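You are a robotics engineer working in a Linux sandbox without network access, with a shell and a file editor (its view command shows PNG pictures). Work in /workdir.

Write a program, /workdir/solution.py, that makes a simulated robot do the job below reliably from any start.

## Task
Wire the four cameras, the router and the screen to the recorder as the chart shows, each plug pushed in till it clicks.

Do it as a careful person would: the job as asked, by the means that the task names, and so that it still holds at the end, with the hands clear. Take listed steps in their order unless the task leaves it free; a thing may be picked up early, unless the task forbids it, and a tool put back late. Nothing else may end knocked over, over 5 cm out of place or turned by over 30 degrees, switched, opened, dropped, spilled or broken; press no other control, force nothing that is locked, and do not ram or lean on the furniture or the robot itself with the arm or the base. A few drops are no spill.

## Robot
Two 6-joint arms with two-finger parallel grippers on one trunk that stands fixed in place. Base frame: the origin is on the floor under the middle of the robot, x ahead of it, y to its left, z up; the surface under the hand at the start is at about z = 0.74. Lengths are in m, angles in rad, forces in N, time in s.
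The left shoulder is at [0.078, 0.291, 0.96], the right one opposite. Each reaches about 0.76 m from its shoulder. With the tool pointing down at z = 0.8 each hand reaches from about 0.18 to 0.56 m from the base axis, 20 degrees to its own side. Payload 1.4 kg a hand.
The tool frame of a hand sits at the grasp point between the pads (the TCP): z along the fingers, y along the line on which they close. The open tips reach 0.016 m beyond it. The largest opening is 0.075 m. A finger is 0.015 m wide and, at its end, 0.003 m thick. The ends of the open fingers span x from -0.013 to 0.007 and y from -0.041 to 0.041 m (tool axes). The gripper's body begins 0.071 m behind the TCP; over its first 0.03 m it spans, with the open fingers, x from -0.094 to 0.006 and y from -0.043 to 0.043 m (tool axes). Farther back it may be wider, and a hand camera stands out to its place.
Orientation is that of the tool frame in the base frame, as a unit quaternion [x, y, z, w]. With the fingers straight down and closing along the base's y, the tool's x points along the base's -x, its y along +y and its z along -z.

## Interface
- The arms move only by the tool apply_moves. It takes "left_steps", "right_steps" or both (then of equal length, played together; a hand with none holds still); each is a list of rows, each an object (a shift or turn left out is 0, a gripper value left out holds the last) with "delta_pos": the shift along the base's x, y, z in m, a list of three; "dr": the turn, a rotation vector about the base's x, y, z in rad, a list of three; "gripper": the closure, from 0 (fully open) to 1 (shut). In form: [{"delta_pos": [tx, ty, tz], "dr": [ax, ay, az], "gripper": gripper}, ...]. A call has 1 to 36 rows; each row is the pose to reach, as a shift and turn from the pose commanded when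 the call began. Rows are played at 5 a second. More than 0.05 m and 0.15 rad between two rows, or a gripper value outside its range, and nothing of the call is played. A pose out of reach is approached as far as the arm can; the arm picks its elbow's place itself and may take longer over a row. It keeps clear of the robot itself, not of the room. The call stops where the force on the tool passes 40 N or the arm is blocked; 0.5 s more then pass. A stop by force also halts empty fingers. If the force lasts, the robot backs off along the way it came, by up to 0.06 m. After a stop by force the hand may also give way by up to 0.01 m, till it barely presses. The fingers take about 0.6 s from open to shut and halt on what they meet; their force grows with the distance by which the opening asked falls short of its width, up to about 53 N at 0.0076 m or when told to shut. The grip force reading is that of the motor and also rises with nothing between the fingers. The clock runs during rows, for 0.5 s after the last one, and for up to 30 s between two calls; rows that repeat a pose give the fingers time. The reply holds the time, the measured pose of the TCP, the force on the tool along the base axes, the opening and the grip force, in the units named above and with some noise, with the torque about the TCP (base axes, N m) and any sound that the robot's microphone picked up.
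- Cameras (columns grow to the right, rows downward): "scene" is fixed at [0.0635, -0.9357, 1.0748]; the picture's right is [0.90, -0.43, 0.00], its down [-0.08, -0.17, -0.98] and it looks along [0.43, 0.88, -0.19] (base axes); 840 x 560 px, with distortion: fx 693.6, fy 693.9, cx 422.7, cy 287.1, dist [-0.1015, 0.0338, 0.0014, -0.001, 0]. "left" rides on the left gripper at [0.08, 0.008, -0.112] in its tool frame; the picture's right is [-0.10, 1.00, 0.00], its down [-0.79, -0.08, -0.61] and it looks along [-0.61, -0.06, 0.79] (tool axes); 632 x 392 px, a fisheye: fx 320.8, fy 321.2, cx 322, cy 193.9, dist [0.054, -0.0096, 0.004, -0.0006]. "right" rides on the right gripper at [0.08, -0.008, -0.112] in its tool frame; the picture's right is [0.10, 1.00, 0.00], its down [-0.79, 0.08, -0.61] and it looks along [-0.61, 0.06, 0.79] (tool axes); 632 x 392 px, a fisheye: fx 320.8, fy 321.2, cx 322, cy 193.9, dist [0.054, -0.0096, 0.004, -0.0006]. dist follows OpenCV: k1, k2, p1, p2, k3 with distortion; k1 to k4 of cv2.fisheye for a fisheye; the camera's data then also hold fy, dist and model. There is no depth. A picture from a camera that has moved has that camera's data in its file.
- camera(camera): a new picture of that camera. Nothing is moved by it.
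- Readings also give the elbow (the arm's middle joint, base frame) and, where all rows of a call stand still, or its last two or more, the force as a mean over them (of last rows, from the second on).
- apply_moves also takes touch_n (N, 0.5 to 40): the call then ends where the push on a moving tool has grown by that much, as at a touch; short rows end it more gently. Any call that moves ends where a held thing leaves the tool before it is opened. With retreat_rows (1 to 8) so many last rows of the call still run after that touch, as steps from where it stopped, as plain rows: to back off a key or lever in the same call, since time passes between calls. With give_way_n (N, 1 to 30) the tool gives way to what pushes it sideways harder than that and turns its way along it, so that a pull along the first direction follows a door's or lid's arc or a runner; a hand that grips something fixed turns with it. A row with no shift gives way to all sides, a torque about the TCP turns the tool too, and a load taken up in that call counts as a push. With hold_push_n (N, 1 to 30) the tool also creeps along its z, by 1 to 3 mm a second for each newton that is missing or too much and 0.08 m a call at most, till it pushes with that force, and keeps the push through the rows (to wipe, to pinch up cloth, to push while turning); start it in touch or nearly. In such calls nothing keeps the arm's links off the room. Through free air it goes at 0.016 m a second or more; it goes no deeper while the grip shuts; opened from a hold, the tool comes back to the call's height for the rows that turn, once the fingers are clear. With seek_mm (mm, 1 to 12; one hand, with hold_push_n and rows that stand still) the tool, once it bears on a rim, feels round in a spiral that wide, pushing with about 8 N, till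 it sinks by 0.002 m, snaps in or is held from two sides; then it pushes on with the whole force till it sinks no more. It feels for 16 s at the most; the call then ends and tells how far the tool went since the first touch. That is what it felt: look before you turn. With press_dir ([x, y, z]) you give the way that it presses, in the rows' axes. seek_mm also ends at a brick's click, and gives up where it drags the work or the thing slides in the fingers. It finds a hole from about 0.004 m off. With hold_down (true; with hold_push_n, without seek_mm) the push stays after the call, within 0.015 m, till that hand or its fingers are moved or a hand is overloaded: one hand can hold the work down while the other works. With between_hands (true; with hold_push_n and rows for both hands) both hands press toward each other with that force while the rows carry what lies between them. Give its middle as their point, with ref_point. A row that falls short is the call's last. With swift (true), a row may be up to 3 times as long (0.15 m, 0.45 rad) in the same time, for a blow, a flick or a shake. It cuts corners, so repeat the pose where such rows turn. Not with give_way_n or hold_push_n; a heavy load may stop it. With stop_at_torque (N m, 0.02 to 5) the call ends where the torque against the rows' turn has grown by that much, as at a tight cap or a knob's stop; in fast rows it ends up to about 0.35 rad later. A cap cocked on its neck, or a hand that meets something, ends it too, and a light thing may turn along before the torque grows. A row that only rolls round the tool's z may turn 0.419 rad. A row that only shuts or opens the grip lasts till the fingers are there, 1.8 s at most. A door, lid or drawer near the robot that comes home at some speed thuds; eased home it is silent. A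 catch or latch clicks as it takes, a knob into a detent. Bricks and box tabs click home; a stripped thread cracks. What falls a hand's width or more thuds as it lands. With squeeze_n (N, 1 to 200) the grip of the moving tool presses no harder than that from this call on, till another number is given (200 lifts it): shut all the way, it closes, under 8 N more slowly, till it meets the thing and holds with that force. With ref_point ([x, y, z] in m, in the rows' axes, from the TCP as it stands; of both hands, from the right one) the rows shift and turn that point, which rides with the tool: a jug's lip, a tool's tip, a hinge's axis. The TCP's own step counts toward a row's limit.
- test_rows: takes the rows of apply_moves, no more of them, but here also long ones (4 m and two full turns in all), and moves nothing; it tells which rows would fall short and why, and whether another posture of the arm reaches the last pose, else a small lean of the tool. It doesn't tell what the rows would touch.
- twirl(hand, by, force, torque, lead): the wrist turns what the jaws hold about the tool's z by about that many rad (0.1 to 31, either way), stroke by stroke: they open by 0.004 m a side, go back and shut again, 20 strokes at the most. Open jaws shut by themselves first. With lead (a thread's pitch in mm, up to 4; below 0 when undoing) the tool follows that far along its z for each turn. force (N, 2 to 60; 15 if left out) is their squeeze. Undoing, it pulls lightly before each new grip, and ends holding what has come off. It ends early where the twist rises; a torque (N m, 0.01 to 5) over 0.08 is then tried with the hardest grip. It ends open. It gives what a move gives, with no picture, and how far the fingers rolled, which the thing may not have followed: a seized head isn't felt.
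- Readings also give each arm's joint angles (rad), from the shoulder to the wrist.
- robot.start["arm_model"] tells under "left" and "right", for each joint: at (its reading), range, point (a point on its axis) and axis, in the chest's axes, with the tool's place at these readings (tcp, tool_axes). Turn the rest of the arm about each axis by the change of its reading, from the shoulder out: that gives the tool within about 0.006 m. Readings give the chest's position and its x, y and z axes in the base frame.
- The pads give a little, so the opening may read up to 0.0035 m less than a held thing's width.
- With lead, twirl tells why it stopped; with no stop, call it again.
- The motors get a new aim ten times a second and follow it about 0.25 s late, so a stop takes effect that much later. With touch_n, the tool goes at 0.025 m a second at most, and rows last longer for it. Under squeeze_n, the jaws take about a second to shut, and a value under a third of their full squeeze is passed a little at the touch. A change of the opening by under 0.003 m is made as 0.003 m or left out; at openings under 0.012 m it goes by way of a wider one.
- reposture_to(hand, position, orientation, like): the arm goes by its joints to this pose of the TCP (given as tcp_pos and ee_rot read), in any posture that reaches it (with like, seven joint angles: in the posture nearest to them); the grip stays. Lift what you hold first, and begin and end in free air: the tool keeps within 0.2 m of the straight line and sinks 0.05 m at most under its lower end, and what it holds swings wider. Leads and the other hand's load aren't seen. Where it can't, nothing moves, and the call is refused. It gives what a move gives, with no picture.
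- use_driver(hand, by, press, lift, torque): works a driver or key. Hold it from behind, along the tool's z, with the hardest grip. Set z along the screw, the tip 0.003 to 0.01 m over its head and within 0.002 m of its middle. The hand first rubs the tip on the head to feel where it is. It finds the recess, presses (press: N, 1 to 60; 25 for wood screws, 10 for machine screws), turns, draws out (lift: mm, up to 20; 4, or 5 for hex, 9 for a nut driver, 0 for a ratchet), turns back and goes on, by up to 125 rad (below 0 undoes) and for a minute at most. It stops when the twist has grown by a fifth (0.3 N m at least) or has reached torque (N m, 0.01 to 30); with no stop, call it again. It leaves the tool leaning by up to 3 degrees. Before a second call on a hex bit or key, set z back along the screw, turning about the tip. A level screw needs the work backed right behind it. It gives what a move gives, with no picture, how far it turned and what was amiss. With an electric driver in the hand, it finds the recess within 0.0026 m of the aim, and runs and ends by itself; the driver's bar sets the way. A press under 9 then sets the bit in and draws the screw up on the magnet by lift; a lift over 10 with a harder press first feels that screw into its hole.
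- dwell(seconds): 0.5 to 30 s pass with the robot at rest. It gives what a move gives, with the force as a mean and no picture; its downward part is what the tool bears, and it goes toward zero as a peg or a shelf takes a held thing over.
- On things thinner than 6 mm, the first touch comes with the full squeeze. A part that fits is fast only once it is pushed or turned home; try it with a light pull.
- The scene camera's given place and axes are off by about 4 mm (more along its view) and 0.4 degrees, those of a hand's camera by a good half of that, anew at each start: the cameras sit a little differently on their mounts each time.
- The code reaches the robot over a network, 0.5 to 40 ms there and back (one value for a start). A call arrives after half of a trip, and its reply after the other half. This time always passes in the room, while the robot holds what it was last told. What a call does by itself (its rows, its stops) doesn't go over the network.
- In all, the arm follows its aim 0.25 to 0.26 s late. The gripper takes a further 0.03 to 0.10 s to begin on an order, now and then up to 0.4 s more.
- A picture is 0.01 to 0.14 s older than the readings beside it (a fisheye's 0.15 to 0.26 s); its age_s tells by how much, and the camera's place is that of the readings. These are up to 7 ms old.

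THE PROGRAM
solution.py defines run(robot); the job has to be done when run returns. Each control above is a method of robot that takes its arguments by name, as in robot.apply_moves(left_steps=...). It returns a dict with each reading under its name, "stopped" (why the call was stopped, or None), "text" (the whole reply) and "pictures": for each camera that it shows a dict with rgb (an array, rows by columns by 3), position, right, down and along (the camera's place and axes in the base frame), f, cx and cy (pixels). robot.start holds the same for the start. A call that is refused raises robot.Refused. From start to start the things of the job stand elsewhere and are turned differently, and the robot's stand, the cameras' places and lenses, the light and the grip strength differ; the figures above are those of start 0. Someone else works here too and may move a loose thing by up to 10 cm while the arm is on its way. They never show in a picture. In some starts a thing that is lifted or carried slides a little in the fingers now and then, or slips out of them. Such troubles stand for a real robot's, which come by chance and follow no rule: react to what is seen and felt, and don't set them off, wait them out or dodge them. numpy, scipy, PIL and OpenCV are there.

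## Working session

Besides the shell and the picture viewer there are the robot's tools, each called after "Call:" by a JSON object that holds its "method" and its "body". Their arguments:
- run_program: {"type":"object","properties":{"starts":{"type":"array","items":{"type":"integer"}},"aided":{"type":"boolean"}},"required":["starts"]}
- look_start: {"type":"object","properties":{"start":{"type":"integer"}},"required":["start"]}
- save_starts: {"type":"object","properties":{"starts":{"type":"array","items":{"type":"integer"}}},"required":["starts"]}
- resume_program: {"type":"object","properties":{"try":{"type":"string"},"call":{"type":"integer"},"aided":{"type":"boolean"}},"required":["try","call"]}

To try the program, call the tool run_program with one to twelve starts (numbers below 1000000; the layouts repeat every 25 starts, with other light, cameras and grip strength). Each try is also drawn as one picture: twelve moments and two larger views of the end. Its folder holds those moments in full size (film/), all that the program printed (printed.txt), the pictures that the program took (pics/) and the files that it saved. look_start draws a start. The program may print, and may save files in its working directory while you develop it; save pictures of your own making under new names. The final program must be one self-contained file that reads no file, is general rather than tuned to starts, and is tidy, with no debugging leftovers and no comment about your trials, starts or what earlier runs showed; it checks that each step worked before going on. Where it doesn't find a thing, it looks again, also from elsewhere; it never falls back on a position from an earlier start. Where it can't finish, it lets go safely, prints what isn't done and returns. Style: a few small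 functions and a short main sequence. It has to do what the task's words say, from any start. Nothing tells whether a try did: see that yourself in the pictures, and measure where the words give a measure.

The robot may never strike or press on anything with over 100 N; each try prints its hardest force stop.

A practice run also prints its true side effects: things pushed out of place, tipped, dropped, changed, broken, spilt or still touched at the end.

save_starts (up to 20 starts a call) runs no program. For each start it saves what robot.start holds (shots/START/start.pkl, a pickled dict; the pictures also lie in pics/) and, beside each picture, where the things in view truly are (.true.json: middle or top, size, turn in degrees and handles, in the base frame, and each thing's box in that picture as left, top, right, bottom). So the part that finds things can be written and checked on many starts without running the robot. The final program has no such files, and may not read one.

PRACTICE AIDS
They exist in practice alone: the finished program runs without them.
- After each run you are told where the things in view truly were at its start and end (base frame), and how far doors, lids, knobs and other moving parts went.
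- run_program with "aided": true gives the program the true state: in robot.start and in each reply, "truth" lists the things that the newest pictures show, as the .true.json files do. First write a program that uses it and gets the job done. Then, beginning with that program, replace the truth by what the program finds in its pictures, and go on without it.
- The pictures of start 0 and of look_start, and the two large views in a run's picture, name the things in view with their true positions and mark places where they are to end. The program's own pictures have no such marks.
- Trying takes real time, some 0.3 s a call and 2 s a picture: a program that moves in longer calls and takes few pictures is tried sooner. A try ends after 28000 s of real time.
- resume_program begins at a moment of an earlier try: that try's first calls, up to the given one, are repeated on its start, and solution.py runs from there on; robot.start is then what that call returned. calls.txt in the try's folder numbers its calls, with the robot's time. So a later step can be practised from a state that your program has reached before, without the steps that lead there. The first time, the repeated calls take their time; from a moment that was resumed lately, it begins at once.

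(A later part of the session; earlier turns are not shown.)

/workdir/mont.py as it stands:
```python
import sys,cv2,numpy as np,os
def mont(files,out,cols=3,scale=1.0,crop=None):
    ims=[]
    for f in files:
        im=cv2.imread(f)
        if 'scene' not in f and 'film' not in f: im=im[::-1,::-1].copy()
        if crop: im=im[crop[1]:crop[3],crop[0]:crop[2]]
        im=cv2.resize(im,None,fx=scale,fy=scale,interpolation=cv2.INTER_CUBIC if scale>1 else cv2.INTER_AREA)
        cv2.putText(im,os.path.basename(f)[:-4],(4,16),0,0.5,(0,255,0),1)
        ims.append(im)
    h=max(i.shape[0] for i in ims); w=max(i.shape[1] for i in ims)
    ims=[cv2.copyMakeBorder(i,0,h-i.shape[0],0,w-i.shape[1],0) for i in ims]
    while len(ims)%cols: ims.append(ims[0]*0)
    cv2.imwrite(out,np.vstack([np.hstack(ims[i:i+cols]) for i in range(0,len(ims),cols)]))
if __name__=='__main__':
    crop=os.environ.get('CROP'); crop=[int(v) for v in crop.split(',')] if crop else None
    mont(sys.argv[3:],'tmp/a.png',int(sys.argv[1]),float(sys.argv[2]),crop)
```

View /workdir/tmp/a.png

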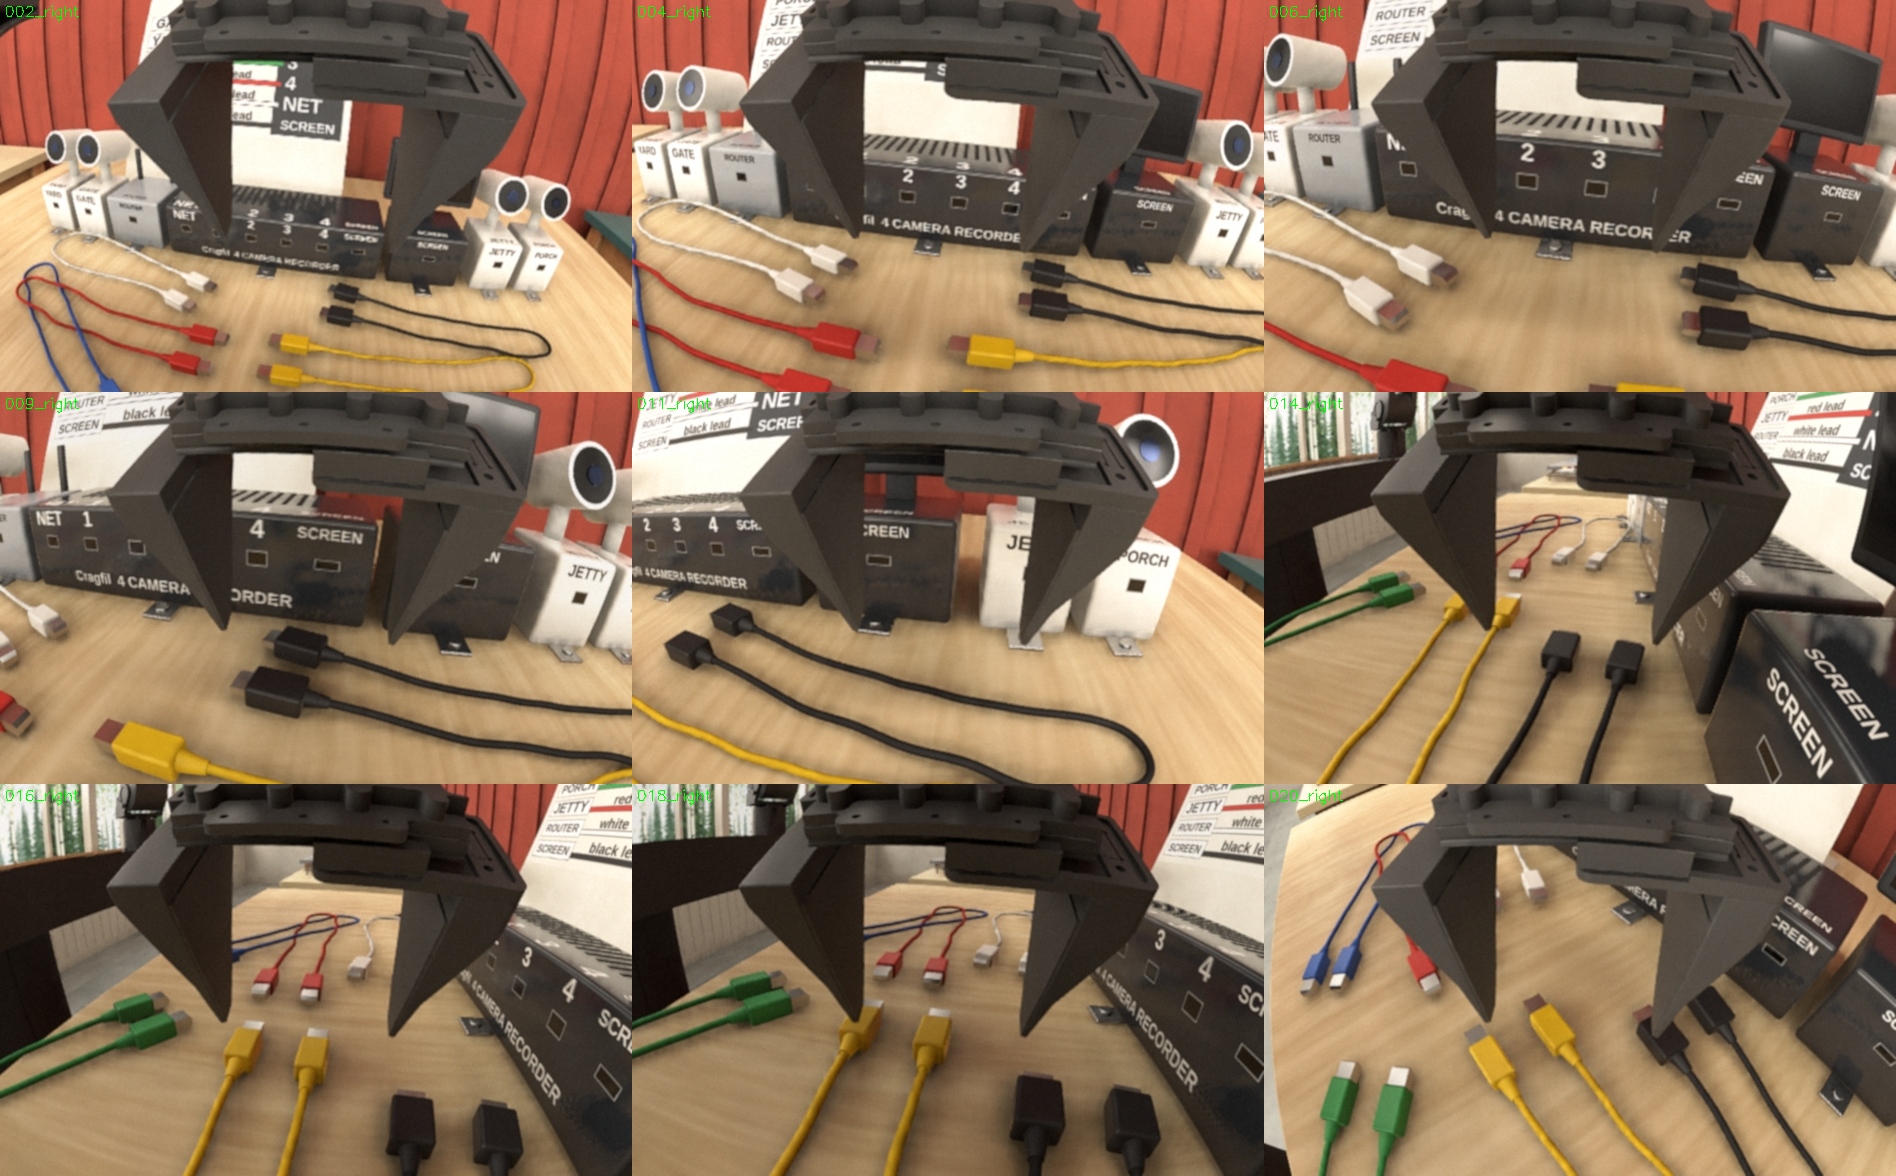

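```bash
cd /workdir; python3 -c "
import cv2,numpy as np
def c(n,x,y,w=130,h=90,s=5):
    im=cv2.imread(f'runs/003_start0/pics/{n}_right.png')[::-1,::-1]
    return cv2.resize(im[y:y+h,x:x+w],None,fx=s,fy=s,interpolation=cv2.INTER_CUBIC)
cv2.imwrite('tmp/a.png',np.vstack([np.hstack([c('009',235,115),c('009',85,302)]),np.hstack([c('006',75,245),c('009',220,235)])]))
"
```

```text
(no output)
```

View /workdir/tmp/a.png

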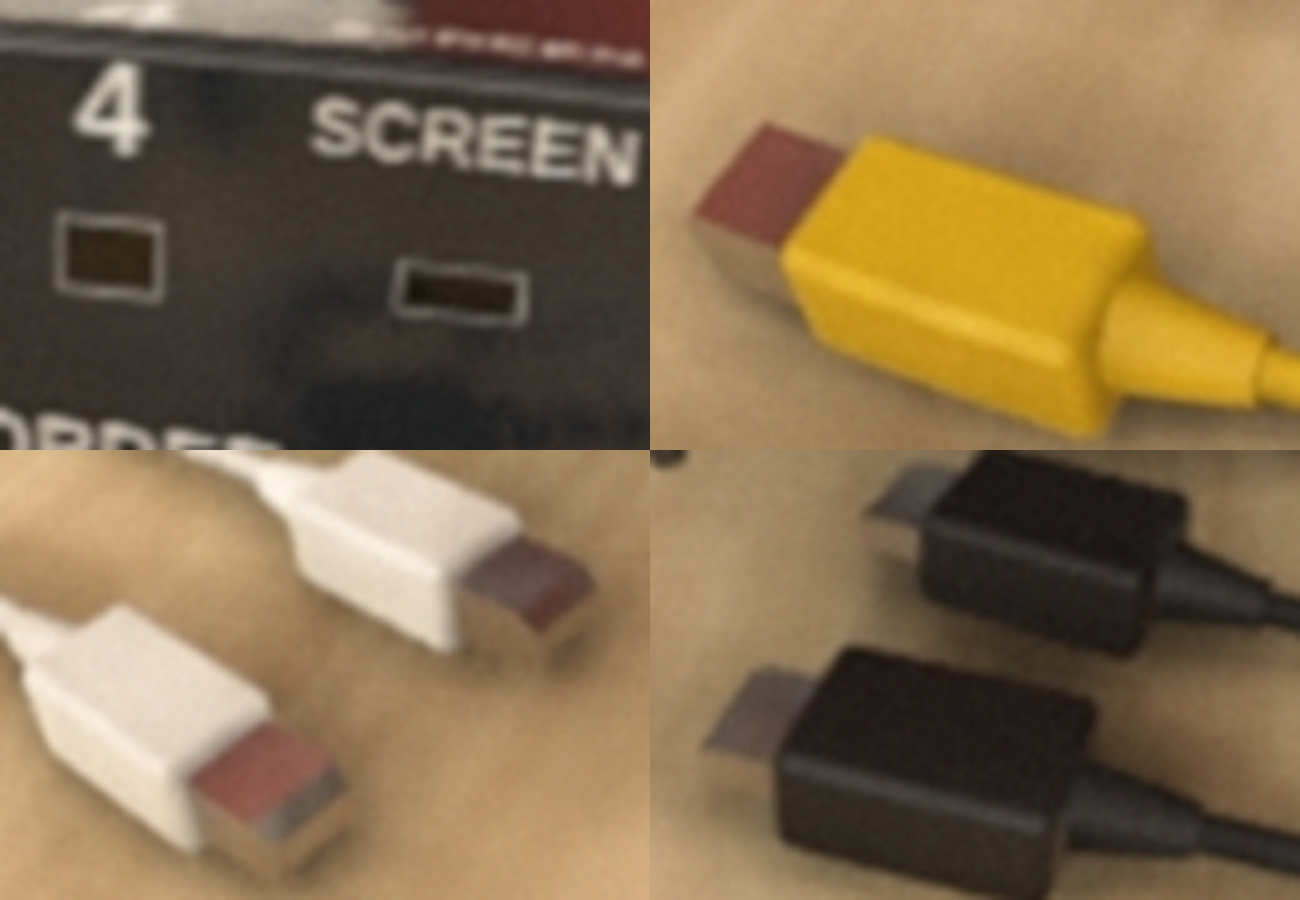

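```bash
cd /workdir; cat > kin.py <<'EOF'
import numpy as np
from scipy.spatial.transform import Rotation as Rot
J=[0,1,3,4,5,6]
def rot(w):
    w=np.asarray(w,float); a=np.linalg.norm(w)
    if a<1e-12: return np.eye(3)
    x,y,z=w/a; K=np.array([[0,-z,y],[z,0,-x],[-y,x,0]])
    return np.eye(3)+np.sin(a)*K+(1-np.cos(a))*K@K
def logm(R): return Rot.from_matrix(R).as_rotvec()
def tool_rot(yaw, tilt):
    return rot([0,0,yaw])@rot([0,-tilt,0])@np.diag([-1.,1,-1])
class Chain:
    def __init__(s,start,side):
        m=start['arm_model'][side]
        s.at=np.array(m['at'])[J]; s.rng=np.array(m['range'])[J]
        c=np.array([0,0,0.96])
        s.pt=np.array(m['point'])[J]+c; s.ax=np.array(m['axis'])[J]; s.ax/=np.linalg.norm(s.ax,axis=1)[:,None]
        s.p0=np.array(m['tcp'])+c; s.R0=Rot.from_matrix(np.array(m['tool_axes']).T).as_matrix()
    def fk(s,q,jac=False):
        R=np.eye(3); t=np.zeros(3); P=[];A=[]
        for i in range(6):
            p=R@s.pt[i]+t; a=R@s.ax[i]; P.append(p);A.append(a)
            Q=rot(a*(q[i]-s.at[i])); R=Q@R; t=Q@(t-p)+p
        p=R@s.p0+t; R=R@s.R0
        if jac:
            A=np.array(A);P=np.array(P)
            return p,R,np.vstack([np.cross(A,p-P).T,A.T])
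        return p,R
    def ik(s,p,R,q,it=30):
        q=np.array(q,float)
        for _ in range(it):
            p1,R1,Jm=s.fk(q,True)
            e=np.r_[p-p1,logm(R@R1.T)]
            if np.abs(e).max()<1e-7: break
            d=np.linalg.solve(Jm.T@Jm+1e-6*np.eye(6),Jm.T@e)
            q+=d*min(1,0.4/np.abs(d).max())
        return q
EOF
python3 -c "
from kin import *
import pickle
np.set_printoptions(precision=2,suppress=True,linewidth=200)
st=pickle.load(open('shots/0/start.pkl','rb'))
C=Chain(st,'right')
log=pickle.load(open('runs/003_start0/log.pkl','rb'))
cm=[([0.33,-0.10,0.95],0,.5),([0.42,-0.05,0.84],0,0.5),([0.48,-0.05,0.80],0,0.5),([0.48,-0.15,0.80],0,0.5),([0.48,-0.30,0.80],0,0.5),([0.48,-0.18,0.80],1.57,0.5),([0.42,-0.11,0.80],1.57,0.5),([0.42,-0.11,0.77],1.57,0.5),([0.42,-0.11,0.80],0.8,0.),([0.42,-0.13,0.78],0,0.)]
ql=C.at
for (r,_),c in zip(log,cm):
    q=np.array(r['right_joint angles'])[J]
    p,R=C.fk(q)
    qc=C.ik(np.array(c[0]),tool_rot(*c[1:]),q)
    print(q,(p-r['right_tcp_pos'])*1000,np.degrees(logm(R@Rot.from_quat(r['right_ee_rot']).as_matrix().T)),'lag mrad',(qc-q)*1000,'moved',q-ql); ql=q
print(r['right_tcp_pos'],r['right_ee_rot'],r['right_joint angles'],log[-1][1]['pictures']['right']['along'])
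p,R,Jm=C.fk(np.zeros(6),True); print(p,R,Jm)
"
```

```text
[0.72 0.04 1.93 0.79 1.89 0.65] [0.24 0.42 0.36] [ 0.01 -0.07 -0.03] lag mrad [  1.21 -12.19   9.26  -4.69   6.77   0.12] moved [ 0.23 -0.14  0.32 -0.56  0.32  0.17]
[0.67 0.5  1.78 0.45 1.88 0.61] [0.22 0.01 0.18] [ 0.01 -0.03 -0.12] lag mrad [ -3.04  20.61 -22.85   0.87  -4.88  -6.44] moved [-0.05  0.46 -0.15 -0.34 -0.01 -0.05]
[0.59 0.73 1.57 0.41 1.84 0.53] [-0.56 -0.26 -0.08] [-0.08  0.04  0.01] lag mrad [ -4.68  19.82 -19.44  -0.54  -4.96  -7.2 ] moved [-0.08  0.23 -0.22 -0.04 -0.03 -0.08]
[0.38 0.61 1.83 0.25 1.75 0.34] [ 0.22 -0.15  0.26] [ 0.07  0.02 -0.02] lag mrad [ -4.97 -13.67   4.07  -4.72  -5.77  -9.69] moved [-0.21 -0.12  0.26 -0.16 -0.09 -0.19]
[0.   0.51 1.99 0.16 1.57 0.01] [-0.13  0.21 -0.21] [ 0.   -0.06  0.13] lag mrad [-1.95 -8.07  0.64 -8.91 -3.18 -5.08] moved [-0.38 -0.1   0.16 -0.09 -0.18 -0.34]
[ 0.18  0.72  1.57  0.75  1.09 -1.35] [-0.33  0.11  0.21] [-0.03 -0.05 -0.04] lag mrad [  2.68  13.62 -10.98   2.12  -5.76  -5.17] moved [ 0.18  0.2  -0.42  0.59 -0.49 -1.36]
[ 0.38  0.6   1.8   0.55  1.1  -1.14] [ 0.28 -0.07 -0.  ] [-0.01 -0.03 -0.15] lag mrad [  8.19 -21.34  18.52 -18.71  11.99  13.38] moved [ 0.2  -0.11  0.23 -0.2   0.01  0.21]
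[ 0.39  0.64  1.83  0.45  1.1  -1.14] [ 0.15 -0.27 -0.16] [ 0.04  0.   -0.06] lag mrad [  6.19   9.72  16.57 -17.82  11.99  11.38] moved [ 0.    0.04  0.03 -0.1   0.    0.  ]
[ 0.51  0.82  1.38  0.93  1.56 -0.3 ] [ 0.29 -0.13  0.08] [ 0.02 -0.1   0.08] lag mrad [  5.96  15.07 -10.31   3.9    8.81  12.83] moved [ 0.12  0.18 -0.46  0.48  0.46  0.84]
[0.41 0.84 1.45 0.85 1.56 0.39] [ 0.19  0.31 -0.16] [ 0.03  0.   -0.01] lag mrad [-6.62 -4.16 12.02 -7.2   6.82  5.24] moved [-0.1   0.01  0.07 -0.08  0.    0.69]
[0.4199, -0.1264, 0.7812] [-0.006, 1.0, 0.003, -0.001] [0.405, 0.836, 0.0, 1.452, 0.853, 1.564, 0.393] [ 0.61  0.07 -0.79]
[ 0.06 -0.13  1.54] [[ 1. -0.  0.]
 [-0. -0.  1.]
 [-0. -1. -0.]] [[-0.17  0.58  0.32  0.07 -0.    0.  ]
 [ 0.   -0.   -0.   -0.   -0.   -0.  ]
 [ 0.    0.02  0.02 -0.04  0.17 -0.04]
 [ 0.    0.    0.    0.    1.    0.  ]
 [ 0.    1.    1.    1.   -0.    1.  ]
 [ 1.    0.   -0.   -0.    0.   -0.  ]]
```

```bash
cd /workdir; cat > base.py <<'EOF'
import sys,time,pickle
from kin import *
np.set_printoptions(precision=2,suppress=True,linewidth=200)
class Arm:
    def __init__(s, robot, side, st=None):
        s.robot, s.side = robot, side
        s.C=Chain(st or robot.start,side)
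        s.take(robot.start)
        s.cp, s.cR = s.p.copy(), s.R.copy(); s.cq=s.q.copy(); s.log=[]
    def take(s, r):
        s.r = r
        s.q=np.array(r[s.side+'_joint angles'])[J]
        s.p = np.array(r[s.side+'_tcp_pos']); s.R = s.C.fk(s.q)[1]
    def play(s, poses, grip=None, tag='', **kw):
        rows=[dict(delta_pos=list(p-s.cp), dr=list(logm(R@s.cR.T))) for p,R in poses]
        if grip is not None:
            for r in rows: r['gripper']=grip
        r = s.robot.apply_moves(**{s.side+'_steps':rows}, **kw)
        s.take(r); s.cp,s.cR=poses[-1]; s.cq=s.C.ik(s.cp,s.cR,s.q)
        print(tag,'p',s.p*1000,'err',(s.p-s.cp)*1000,'lag',((s.cq-s.q)*1000).round(1),r['stopped'],r[s.side+'_ft_force'],'t',r['t'])
        return r
    def go(s, p, R, grip=None, hold=0, step=0.03, **kw):
        d = np.array(p)-s.cp; w = logm(R@s.cR.T)
        n = int(max(np.linalg.norm(d)/step, np.linalg.norm(w)/0.12))+1
        return s.play([(s.cp+d*k/n, rot(w*k/n)@s.cR) for k in list(range(1,n+1))+[n]*hold],grip,**kw)
    def joints(s,qs,**kw):
        return s.play([s.C.fk(q) for q in qs],**kw)
    def look(s,cam=None):
        r=s.robot.camera(camera=cam or s.side); s.log.append((s.side,s.r,r)); return r
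EOF
cat > solution.py <<'EOF'
import sys; sys.path.insert(0,'/workdir')
from base import *
def run(robot):
    A=Arm(robot,'right')
    A.go(A.cp,A.cR,hold=3,tag='null')
    A.go([0.48,-0.05,0.81],tool_rot(0,0.5))
    for i in range(3): A.go(A.cp,A.cR,hold=4,tag='hold')
    q0=A.cq.copy()
    for k in list(range(1,9))+list(range(7,-9,-1))+list(range(-7,1)):
        A.joints([q0+k*0.005*np.array([1,1,-1,1,1,1])],tag=f'k{k}')
    for rep in range(2):
      for dec,per in [(0.8,1),(0.7,2),(0.5,2)]:
        A.joints([q0+(rep*2-1)*0.03*np.array([1,1,-1,1,1,1]),q0],tag='kick')
        a=np.array([.012,.03,-.03,.02,.012,.012]); qs=[]
        for i in range(8): qs+= [q0+a]*per; a=-a*dec
        A.joints(qs+[q0],tag=f'dither{dec},{per}')
EOF
```

```text
(no output)
```

Call:
{"method": "run_program", "body": {"starts": [0]}}

```text
start 0: the program ran to its end; ended at 58 s after 49 calls; force stops 0; side effects: none; picture: runs/004_start0/film.png
truly, at the start (base frame, m): blue lead middle [0.384, 0.187, 0.744]; blue plug middle [0.29, 0.068, 0.746], turned 152.0 degrees; blue plug middle [0.319, 0.052, 0.747], turned 147.0 degrees; yellow lead middle [0.401, -0.243, 0.743]; yellow plug middle [0.384, -0.092, 0.746], turned 0.0 degrees; yellow plug middle [0.424, -0.094, 0.746], turned -2.0 degrees; green lead middle [0.215, -0.191, 0.73]; green plug middle [0.288, -0.061, 0.747], turned -37.0 degrees; green plug middle [0.319, -0.085, 0.746], turned -38.0 degrees; red lead middle [0.4, 0.15, 0.745]; red plug middle [0.375, 0.003, 0.746], turned 179.0 degrees; red plug middle [0.414, -0.002, 0.746], turned 179.0 degrees; white lead middle [0.503, 0.187, 0.744]; white plug middle [0.455, 0.048, 0.746], turned 163.0 degrees; white plug middle [0.493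, 0.036, 0.746], turned 163.0 degrees; black lead middle [0.462, -0.288, 0.744]
truly, at the end (base frame, m): blue lead middle [0.384, 0.187, 0.744]; blue plug middle [0.29, 0.068, 0.746], turned 152.0 degrees; blue plug middle [0.319, 0.052, 0.747], turned 147.0 degrees; yellow lead middle [0.401, -0.243, 0.743]; yellow plug middle [0.384, -0.092, 0.746], turned 0.0 degrees; yellow plug middle [0.424, -0.094, 0.746], turned -2.0 degrees; green lead middle [0.215, -0.191, 0.73]; green plug middle [0.288, -0.061, 0.747], turned -37.0 degrees; green plug middle [0.319, -0.085, 0.746], turned -38.0 degrees; red lead middle [0.4, 0.15, 0.745]; red plug middle [0.375, 0.003, 0.746], turned 179.0 degrees; red plug middle [0.414, -0.002, 0.746], turned 179.0 degrees; white lead middle [0.503, 0.187, 0.744]; white plug middle [0.455, 0.048, 0.746], turned 163.0 degrees; white plug middle [0.493, 0.036, 0.746], turned 163.0 degrees; black lead middle [0.462, -0.288, 0.744]
811.6] err [-2.36  0.07 -7.34] lag [ -4.7 -19.1   7.2  -7.3  -8.   -7.2] None [3.5, 3.0, -0.3] t 26.2
k-7 p [485.3 -61.1 811.2] err [-1.43 -0.47 -6.61] lag [ -1.7 -14.1   2.2  -0.3  -3.   -2.2] None [3.5, 2.5, -0.5] t 26.9
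k-6 p [484.4 -59.8 811.3] err [-1.4  -0.71 -5.39] lag [ 0.3 -9.1 -2.8  4.7  2.   2.8] None [0.4, 1.0, 0.2] t 27.6
k-5 p [484.2 -59.  811.2] err [-0.65 -1.44 -4.37] lag [ 3.3 -4.1 -7.8  9.7  7.   5.8] None [2.4, 0.8, -1.3] t 28.4
k-4 p [481.4 -58.9 811. ] err [-2.5  -2.87 -3.45] lag [  3.3  -1.1 -11.8   3.7   5.    3.8] None [-0.1, -1.5, -0.6] t 29.1
k-3 p [480.9 -57.6 810.9] err [-2.04 -3.09 -2.43] lag [  4.3   3.9 -16.8   8.7  10.    6.8] None [-1.2, -1.9, 0.1] t 29.8
k-2 p [480.  -54.6 811.9] err [-1.97 -1.6  -0.32] lag [  2.3   8.9 -17.8   8.7   8.    3.8] None [-1.8, -2.5, 0.3] t 30.6
k-1 p [481.1 -52.8 814.6] err [ 0.11 -1.3   3.49] lag [ 2.3 12.9 -8.8  3.7  4.   2.8] None [-7.6, -4.8, 1.0] t 31.4
k0 p [481.  -51.4 814.7] err [ 1.  -1.4  4.7] lag [  5.3  15.9 -11.8   8.7   7.    7.8] None [-3.5, -3.7, 0.4] t 32.1
kick p [480.9 -52.1 813.4] err [ 0.9 -2.1  3.4] lag [  5.3  15.9 -13.8  11.7   4.    6.8] None [-5.5, -4.9, 1.1] t 33.0
dither0.8,1 p [479.2 -50.7 808.5] err [-0.8 -0.7 -1.5] lag [ 0.3 -2.1 -1.8 -0.3  4.   2.8] None [-0.8, -0.3, -0.9] t 35.4
kick p [479.6 -53.6 808.8] err [-0.4 -3.6 -1.2] lag [ 7.3  3.9 -8.8  2.7  5.   7.8] None [0.2, -0.2, -1.6] t 36.3
dither0.7,2 p [480.  -49.9 808.1] err [ 0.   0.1 -1.9] lag [ 0.3 -7.1  5.2 -2.3  2.   2.8] None [1.0, 0.9, -0.5] t 40.2
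kick p [478.2 -53.5 806.8] err [-1.8 -3.5 -3.2] lag [ 5.3 -2.1 -8.8  1.7  2.   4.8] None [-2.6, -3.1, -1.2] t 41.2
dither0.5,2 p [477.9 -49.3 804.6] err [-2.1  0.7 -5.4] lag [ -2.7 -12.1   3.2  -2.3   0.   -4.2] None [0.7, 1.6, -0.6] t 45.1
kick p [477.6 -46.8 806.7] err [-2.4  3.2 -3.3] lag [ -8.7 -12.1  10.2 -11.3  -2.   -9.2] None [5.5, 4.5, -1.1] t 46.0
dither0.8,1 p [478.3 -50.1 805.1] err [-1.7 -0.1 -4.9] lag [ -1.7 -12.1   2.2  -4.3   0.   -2.2] None [-1.3, -0.1, 0.0] t 48.4
kick p [478.6 -48.9 807.5] err [-1.4  1.1 -2.5] lag [ -4.7 -10.1  10.2 -12.3  -3.   -4.2] None [5.2, 5.8, -1.2] t 49.3
dither0.7,2 p [479.5 -50.4 806.6] err [-0.5 -0.4 -3.4] lag [ 2.3 -7.1  2.2 -0.3  4.   2.8] None [2.0, 1.6, -0.2] t 53.2
kick p [478.2 -48.5 808.1] err [-1.8  1.5 -1.9] lag [ -4.7  -7.1   9.2 -12.3  -5.   -7.2] None [4.2, 5.4, -1.5] t 54.3
dither0.5,2 p [478.1 -49.4 805.4] err [-1.9  0.6 -4.6] lag [ -2.7 -10.1   0.2  -0.3   0.   -4.2] None [2.5, 2.0, -0.6] t 58.2
```

```bash
cd /workdir; cat $(ls -d runs/* | tail -1)/printed.txt
```

```text
null p [ 297.1 -150.   987.1] err [0.1 0.1 0. ] lag [-1.  -1.5  1.6 -0.1 -0.  -1. ] None [1.0, 0.1, 0.0] t 1.4
 p [478.1 -51.8 812.9] err [-1.9 -1.8  2.9] lag [  5.3  10.9  -1.8 -16.3  11.   -2.2] None [-7.1, -5.5, 1.5] t 3.9
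hold p [478.1 -51.8 813. ] err [-1.9 -1.8  3. ] lag [  5.3  10.9  -1.8 -16.3  12.   -2.2] None [-3.6, -3.0, 0.0] t 5.4
hold p [478.1 -51.8 813. ] err [-1.9 -1.8  3. ] lag [  5.3  10.9  -1.8 -16.3  12.   -2.2] None [-4.4, -3.2, 0.7] t 7.0
hold p [478.1 -51.8 813. ] err [-1.9 -1.8  3. ] lag [  5.3  10.9  -1.8 -16.3  12.   -2.2] None [-4.0, -3.3, 0.7] t 8.5
k1 p [477.3 -50.5 812.6] err [-1.7  -1.99  3.71] lag [ 7.3 13.9 -6.8 -9.3 16.   0.8] None [-3.0, -3.0, 0.9] t 9.2
k2 p [477.6 -48.3 811.5] err [-0.4  -1.28  3.71] lag [ 5.3 11.9 -4.8 -4.3 14.   5.8] None [-4.5, -3.6, 0.9] t 10.0
k3 p [477.2 -46.8 810.1] err [ 0.21 -1.25  3.41] lag [ 5.3 11.9 -5.8  0.7  8.   3.8] None [-3.3, -2.7, 0.5] t 10.7
k4 p [476.2 -44.9 809.9] err [ 0.24 -0.82  4.3 ] lag [  4.3  16.9 -10.8   5.7  11.    5.8] None [-2.4, -2.0, 1.4] t 11.4
k5 p [475.5 -43.1 807.8] err [ 0.56 -0.49  3.3 ] lag [ 4.3  7.9  1.2 -5.3 11.   3.8] None [-4.0, -3.1, 1.7] t 12.2
k6 p [474.8 -41.6 808. ] err [ 0.9  -0.44  4.59] lag [ 6.3 12.9 -3.8 -0.3 14.   4.8] None [-1.5, -1.8, 0.2] t 12.9
k7 p [472.8 -40.5 806. ] err [-0.05 -0.79  3.67] lag [ 2.3 12.9 -6.8  1.7  5.   4.8] None [-4.4, -2.7, 0.7] t 13.6
k8 p [472.  -38.8 804.5] err [ 0.2  -0.53  3.26] lag [ 3.3 13.9 -9.8  6.7  9.   4.8] None [-4.2, -3.6, 0.9] t 14.3
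k7 p [472.7 -39.7 805.2] err [-0.15  0.01  2.87] lag [ 2.3  8.9 -4.8  1.7  4.   0.8] None [0.2, 0.4, -1.0] t 15.1
k6 p [473.2 -40.2 805. ] err [-0.7   0.96  1.59] lag [-0.7  3.9  0.2 -3.3  0.  -4.2] None [-0.9, -1.3, 0.5] t 15.8
k5 p [473.6 -41.  805.1] err [-1.34  1.61  0.6 ] lag [-4.7 -1.1  5.2 -8.3 -5.  -9.2] None [-1.5, -1.9, 0.1] t 16.5
k4 p [475.4 -42.2 804.4] err [-0.56  1.88 -1.2 ] lag [-3.7 -4.1  4.2 -1.3 -6.  -3.2] None [5.5, 5.8, -0.5] t 17.3
k3 p [476.  -43.8 804. ] err [-0.99  1.75 -2.69] lag [ -7.7  -9.1   8.2  -4.3 -11.   -6.2] None [0.2, 2.9, -1.1] t 18.0
k2 p [476.9 -46.  803.8] err [-1.1   1.02 -3.99] lag [ -6.7 -16.1  13.2  -9.3 -14.   -8.2] None [1.5, 0.4, -1.0] t 18.7
k1 p [477.8 -48.1 803.1] err [-1.2   0.41 -5.79] lag [ -4.7 -16.1   7.2  -4.3 -11.   -6.2] None [6.0, 4.6, -1.6] t 19.5
k0 p [478.2 -50.4 803.3] err [-1.8 -0.4 -6.7] lag [ -2.7 -19.1   9.2  -9.3 -10.   -7.2] None [3.8, 3.6, -0.2] t 20.2
k-1 p [478.7 -51.9 803.1] err [-2.29 -0.4  -8.01] lag [ -4.7 -24.1  14.2 -14.3  -7.   -5.2] None [2.8, 1.8, -0.7] t 20.9
k-2 p [480.5 -52.4 804.1] err [-1.47  0.6  -8.12] lag [ -4.7 -22.1   8.2  -1.3  -6.   -3.2] None [3.4, 3.2, -0.2] t 21.7
k-3 p [481.2 -53.9 805.3] err [-1.74  0.61 -8.03] lag [ -5.7 -24.1  10.2  -6.3 -10.   -5.2] None [2.2, 3.1, -1.4] t 22.4
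k-4 p [482.1 -55.  806.6] err [-1.8   1.03 -7.85] lag [ -5.7 -25.1  15.2 -11.3 -11.   -8.2] None [5.8, 5.6, -1.7] t 23.2
k-5 p [482.9 -57.1 808.3] err [-1.95  0.46 -7.27] lag [ -6.7 -23.1  14.2 -13.3 -13.   -4.2] None [3.5, 3.5, -1.0] t 23.9
k-6 p [483.2 -59.2 810.3] err [-2.6  -0.11 -6.39] lag [ -5.7 -18.1   9.2 -13.3  -7.   -6.2] None [6.8, 5.8, -1.5] t 24.7
k-7 p [483.8 -60.8 810.8] err [-2.93 -0.17 -7.01] lag [ -4.7 -21.1  10.2 -16.3 -10.   -9.2] None [4.9, 2.9, -1.3] t 25.4
k-8 p [485.3 -62.1 811.6] err [-2.36  0.07 -7.34] lag [ -4.7 -19.1   7.2  -7.3  -8.   -7.2] None [3.5, 3.0, -0.3] t 26.2
k-7 p [485.3 -61.1 811.2] err [-1.43 -0.47 -6.61] lag [ -1.7 -14.1   2.2  -0.3  -3.   -2.2] None [3.5, 2.5, -0.5] t 26.9
k-6 p [484.4 -59.8 811.3] err [-1.4  -0.71 -5.39] lag [ 0.3 -9.1 -2.8  4.7  2.   2.8] None [0.4, 1.0, 0.2] t 27.6
k-5 p [484.2 -59.  811.2] err [-0.65 -1.44 -4.37] lag [ 3.3 -4.1 -7.8  9.7  7.   5.8] None [2.4, 0.8, -1.3] t 28.4
k-4 p [481.4 -58.9 811. ] err [-2.5  -2.87 -3.45] lag [  3.3  -1.1 -11.8   3.7   5.    3.8] None [-0.1, -1.5, -0.6] t 29.1
k-3 p [480.9 -57.6 810.9] err [-2.04 -3.09 -2.43] lag [  4.3   3.9 -16.8   8.7  10.    6.8] None [-1.2, -1.9, 0.1] t 29.8
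k-2 p [480.  -54.6 811.9] err [-1.97 -1.6  -0.32] lag [  2.3   8.9 -17.8   8.7   8.    3.8] None [-1.8, -2.5, 0.3] t 30.6
k-1 p [481.1 -52.8 814.6] err [ 0.11 -1.3   3.49] lag [ 2.3 12.9 -8.8  3.7  4.   2.8] None [-7.6, -4.8, 1.0] t 31.4
k0 p [481.  -51.4 814.7] err [ 1.  -1.4  4.7] lag [  5.3  15.9 -11.8   8.7   7.    7.8] None [-3.5, -3.7, 0.4] t 32.1
kick p [480.9 -52.1 813.4] err [ 0.9 -2.1  3.4] lag [  5.3  15.9 -13.8  11.7   4.    6.8] None [-5.5, -4.9, 1.1] t 33.0
dither0.8,1 p [479.2 -50.7 808.5] err [-0.8 -0.7 -1.5] lag [ 0.3 -2.1 -1.8 -0.3  4.   2.8] None [-0.8, -0.3, -0.9] t 35.4
kick p [479.6 -53.6 808.8] err [-0.4 -3.6 -1.2] lag [ 7.3  3.9 -8.8  2.7  5.   7.8] None [0.2, -0.2, -1.6] t 36.3
dither0.7,2 p [480.  -49.9 808.1] err [ 0.   0.1 -1.9] lag [ 0.3 -7.1  5.2 -2.3  2.   2.8] None [1.0, 0.9, -0.5] t 40.2
kick p [478.2 -53.5 806.8] err [-1.8 -3.5 -3.2] lag [ 5.3 -2.1 -8.8  1.7  2.   4.8] None [-2.6, -3.1, -1.2] t 41.2
dither0.5,2 p [477.9 -49.3 804.6] err [-2.1  0.7 -5.4] lag [ -2.7 -12.1   3.2  -2.3   0.   -4.2] None [0.7, 1.6, -0.6] t 45.1
kick p [477.6 -46.8 806.7] err [-2.4  3.2 -3.3] lag [ -8.7 -12.1  10.2 -11.3  -2.   -9.2] None [5.5, 4.5, -1.1] t 46.0
dither0.8,1 p [478.3 -50.1 805.1] err [-1.7 -0.1 -4.9] lag [ -1.7 -12.1   2.2  -4.3   0.   -2.2] None [-1.3, -0.1, 0.0] t 48.4
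kick p [478.6 -48.9 807.5] err [-1.4  1.1 -2.5] lag [ -4.7 -10.1  10.2 -12.3  -3.   -4.2] None [5.2, 5.8, -1.2] t 49.3
dither0.7,2 p [479.5 -50.4 806.6] err [-0.5 -0.4 -3.4] lag [ 2.3 -7.1  2.2 -0.3  4.   2.8] None [2.0, 1.6, -0.2] t 53.2
kick p [478.2 -48.5 808.1] err [-1.8  1.5 -1.9] lag [ -4.7  -7.1   9.2 -12.3  -5.   -7.2] None [4.2, 5.4, -1.5] t 54.3
dither0.5,2 p [478.1 -49.4 805.4] err [-1.9  0.6 -4.6] lag [ -2.7 -10.1   0.2  -0.3   0.   -4.2] None [2.5, 2.0, -0.6] t 58.2
```

```bash
cd /workdir; python3 -c "
from PIL import ImageFont, features; import PIL; print(PIL.__version__, features.check('freetype2')); print(ImageFont.load_default(20))"; fc-list | head -3; find / -name "*.ttf" 2>/dev/null | head -5; python3 -c "import matplotlib" ; which gcc
cat > solution.py <<'EOF'
import sys; sys.path.insert(0,'/workdir')
from base import *
import io,contextlib
def run(robot):
  rng=np.random.default_rng(1)
  log=[]
  with contextlib.redirect_stdout(open('out.txt','w')):
    arms={s:Arm(robot,s) for s in ['right','left']}
    for s,sg in [('right',-1),('left',1)]:
        arms[s].go([0.28,sg*0.36,0.98],tool_rot(0,0.5))
    for s,sg in [('right',-1),('left',1)]:
        A=arms[s]; A.look()
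        for y in [0.33,0.25,0.17,0.09,0.0,-0.06]:
            A.go([0.38,sg*y,0.88],tool_rot(rng.uniform(-.3,.3),rng.uniform(0.45,0.8)),hold=1); A.look()
        for y in [-0.06,-0.02,0.02,0.06,0.10,0.14,0.18,0.22,0.26,0.30,0.34,0.38]:
            A.go([0.47+rng.uniform(0,0.02),sg*y,0.80+rng.uniform(-0.01,0.02)],tool_rot(rng.uniform(-.2,.2),rng.uniform(0.45,0.7)),hold=1); A.look()
        for y in [0.33,0.25,0.17,0.09,0.0,0.1,0.2,0.1]:
            A.go([rng.uniform(0.33,0.45),sg*y,0.82],tool_rot(-sg*rng.uniform(-.5,1.3),rng.uniform(0.4,0.6)),hold=1); A.look()
        A.go([0.48,sg*0.05,0.80],tool_rot(0,0.5),grip=1-16/75,hold=3); A.look()
        A.go([0.48,sg*0.3,0.80],tool_rot(0,0.5),hold=1); A.look()
        A.go([0.38,sg*0.5,0.83],tool_rot(sg*1.2,0.),hold=1); A.look()
        A.go(A.cp,A.cR,grip=1-35/75,hold=3); A.look()
        A.go(A.cp,A.cR,grip=0,hold=3); A.look()
        A.go([0.28,sg*0.36,0.98],tool_rot(0,0.5))
        log+=A.log
  pickle.dump((robot.start,log),open('log.pkl','wb'))
EOF
```

```text
12.3.0 True
<PIL.ImageFont.FreeTypeFont object at 0x7f09b18257f0>
Traceback (most recent call last):
  File "<string>", line 1, in <module>
    import matplotlib
ModuleNotFoundError: No module named 'matplotlib'
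which: no gcc in (/usr/local/sbin:/usr/local/bin:/usr/sbin:/usr/bin:/sbin:/bin)
```

Call:
{"method": "run_program", "body": {"starts": [0,9]}}

```text
start 0: the program ran to its end; ended at 109 s after 130 calls; force stops 0; side effects: none; picture: runs/005_start0/film.png
truly, at the start (base frame, m): blue lead middle [0.384, 0.187, 0.744]; blue plug middle [0.29, 0.068, 0.746], turned 152.0 degrees; blue plug middle [0.319, 0.052, 0.747], turned 147.0 degrees; yellow lead middle [0.401, -0.243, 0.743]; yellow plug middle [0.384, -0.092, 0.746], turned 0.0 degrees; yellow plug middle [0.424, -0.094, 0.746], turned -2.0 degrees; green lead middle [0.215, -0.191, 0.73]; green plug middle [0.288, -0.061, 0.747], turned -37.0 degrees; green plug middle [0.319, -0.085, 0.746], turned -38.0 degrees; red lead middle [0.4, 0.15, 0.745]; red plug middle [0.375, 0.003, 0.746], turned 179.0 degrees; red plug middle [0.414, -0.002, 0.746], turned 179.0 degrees; white lead middle [0.503, 0.187, 0.744]; white plug middle [0.455, 0.048, 0.746], turned 163.0 degrees; white plug middle [0.493, 0.036, 0.746], turned 163.0 degrees; black lead middle [0.462, -0.288, 0.744]
truly, at the end (base frame, m): blue lead middle [0.384, 0.187, 0.744]; blue plug middle [0.29, 0.068, 0.746], turned 152.0 degrees; blue plug middle [0.319, 0.052, 0.747], turned 147.0 degrees; yellow lead middle [0.401, -0.243, 0.743]; yellow plug middle [0.384, -0.092, 0.746], turned 0.0 degrees; yellow plug middle [0.424, -0.094, 0.746], turned -2.0 degrees; green lead middle [0.215, -0.191, 0.73]; green plug middle [0.288, -0.061, 0.747], turned -37.0 degrees; green plug middle [0.319, -0.085, 0.746], turned -38.0 degrees; red lead middle [0.4, 0.15, 0.745]; red plug middle [0.375, 0.003,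 0.746], turned 179.0 degrees; red plug middle [0.414, -0.002, 0.746], turned 179.0 degrees; white lead middle [0.503, 0.187, 0.744]; white plug middle [0.455, 0.048, 0.746], turned 163.0 degrees; white plug middle [0.493, 0.036, 0.746], turned 163.0 degrees; black lead middle [0.462, -0.288, 0.744]

start 9: the program ran to its end; ended at 108 s after 130 calls; force stops 0; side effects: none; picture: runs/005_start9/film.png
truly, at the start (base frame, m): blue lead middle [0.356, 0.192, 0.743]; blue plug middle [0.304, 0.05, 0.746], turned 167.0 degrees; blue plug middle [0.343, 0.042, 0.746], turned 167.0 degrees; yellow lead middle [0.4, -0.244, 0.743]; yellow plug middle [0.384, -0.093, 0.746], turned 1.0 degrees; yellow plug middle [0.424, -0.097, 0.746], turned -2.0 degrees; green lead middle [0.279, -0.3, 0.743]; green plug middle [0.306, -0.151, 0.746], turned -18.0 degrees; green plug middle [0.344, -0.164, 0.746], turned -18.0 degrees; red lead middle [0.417, 0.163, 0.743]; red plug middle [0.384, 0.016, 0.746], turned 175.0 degrees; red plug middle [0.424, 0.012, 0.746], turned 175.0 degrees; white lead middle [0.503, 0.137, 0.743]; white plug middle [0.472, -0.006, 0.746], turned 166.0 degrees; white plug middle [0.511, -0.015, 0.746], turned 166.0 degrees; black lead middle [0.467, -0.244, 0.743]
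truly, at the end (base frame, m): blue lead middle [0.356, 0.192, 0.743]; blue plug middle [0.304, 0.05, 0.746], turned 167.0 degrees; blue plug middle [0.343, 0.042, 0.746], turned 167.0 degrees; yellow lead middle [0.4, -0.244, 0.743]; yellow plug middle [0.384, -0.093, 0.746], turned 1.0 degrees; yellow plug middle [0.424, -0.097, 0.746], turned -2.0 degrees; green lead middle [0.279, -0.3, 0.743]; green plug middle [0.306, -0.151, 0.746], turned -18.0 degrees; green plug middle [0.344, -0.164, 0.746], turned -18.0 degrees; red lead middle [0.417, 0.163, 0.743]; red plug middle [0.384, 0.016, 0.746], turned 175.0 degrees; red plug middle [0.424, 0.012, 0.746], turned 175.0 degrees; white lead middle [0.503, 0.137, 0.743]; white plug middle [0.472, -0.006, 0.746], turned 166.0 degrees; white plug middle [0.511, -0.015, 0.746], turned 166.0 degrees; black lead middle [0.467, -0.244, 0.743]
```

```bash
cd /workdir; ls -l --time-style=full-iso runs/*/log.pkl runs/*/solution.py; d=$(ls -d runs/* | tail -1); grep -v None $d/out.txt;  python3 mont.py 3 1 $(ls $d/pics/*_right.png | tail -5) $(ls $d/pics/*_left.png | tail -5|head -3) $(ls $d/pics/*_left.png | sed -n 18p)
```

```text
-rw-r--r-- 1 agent agent  7509883 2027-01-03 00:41:26.240914840 +0000 runs/003_start0/log.pkl
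-rw-r--r-- 1 agent agent     2138 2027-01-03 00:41:03.769746308 +0000 runs/003_start0/solution.py
-rw-r--r-- 1 agent agent      709 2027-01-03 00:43:13.265358769 +0000 runs/004_start0/solution.py
-rw-r--r-- 1 agent agent 50621324 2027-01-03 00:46:56.692900000 +0000 runs/005_start0/log.pkl
-rw-r--r-- 1 agent agent     1423 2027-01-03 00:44:45.015918789 +0000 runs/005_start0/solution.py
-rw-r--r-- 1 agent agent 50621695 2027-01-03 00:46:56.348900015 +0000 runs/005_start9/log.pkl
-rw-r--r-- 1 agent agent     1423 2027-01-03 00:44:44.431711287 +0000 runs/005_start9/solution.py
```

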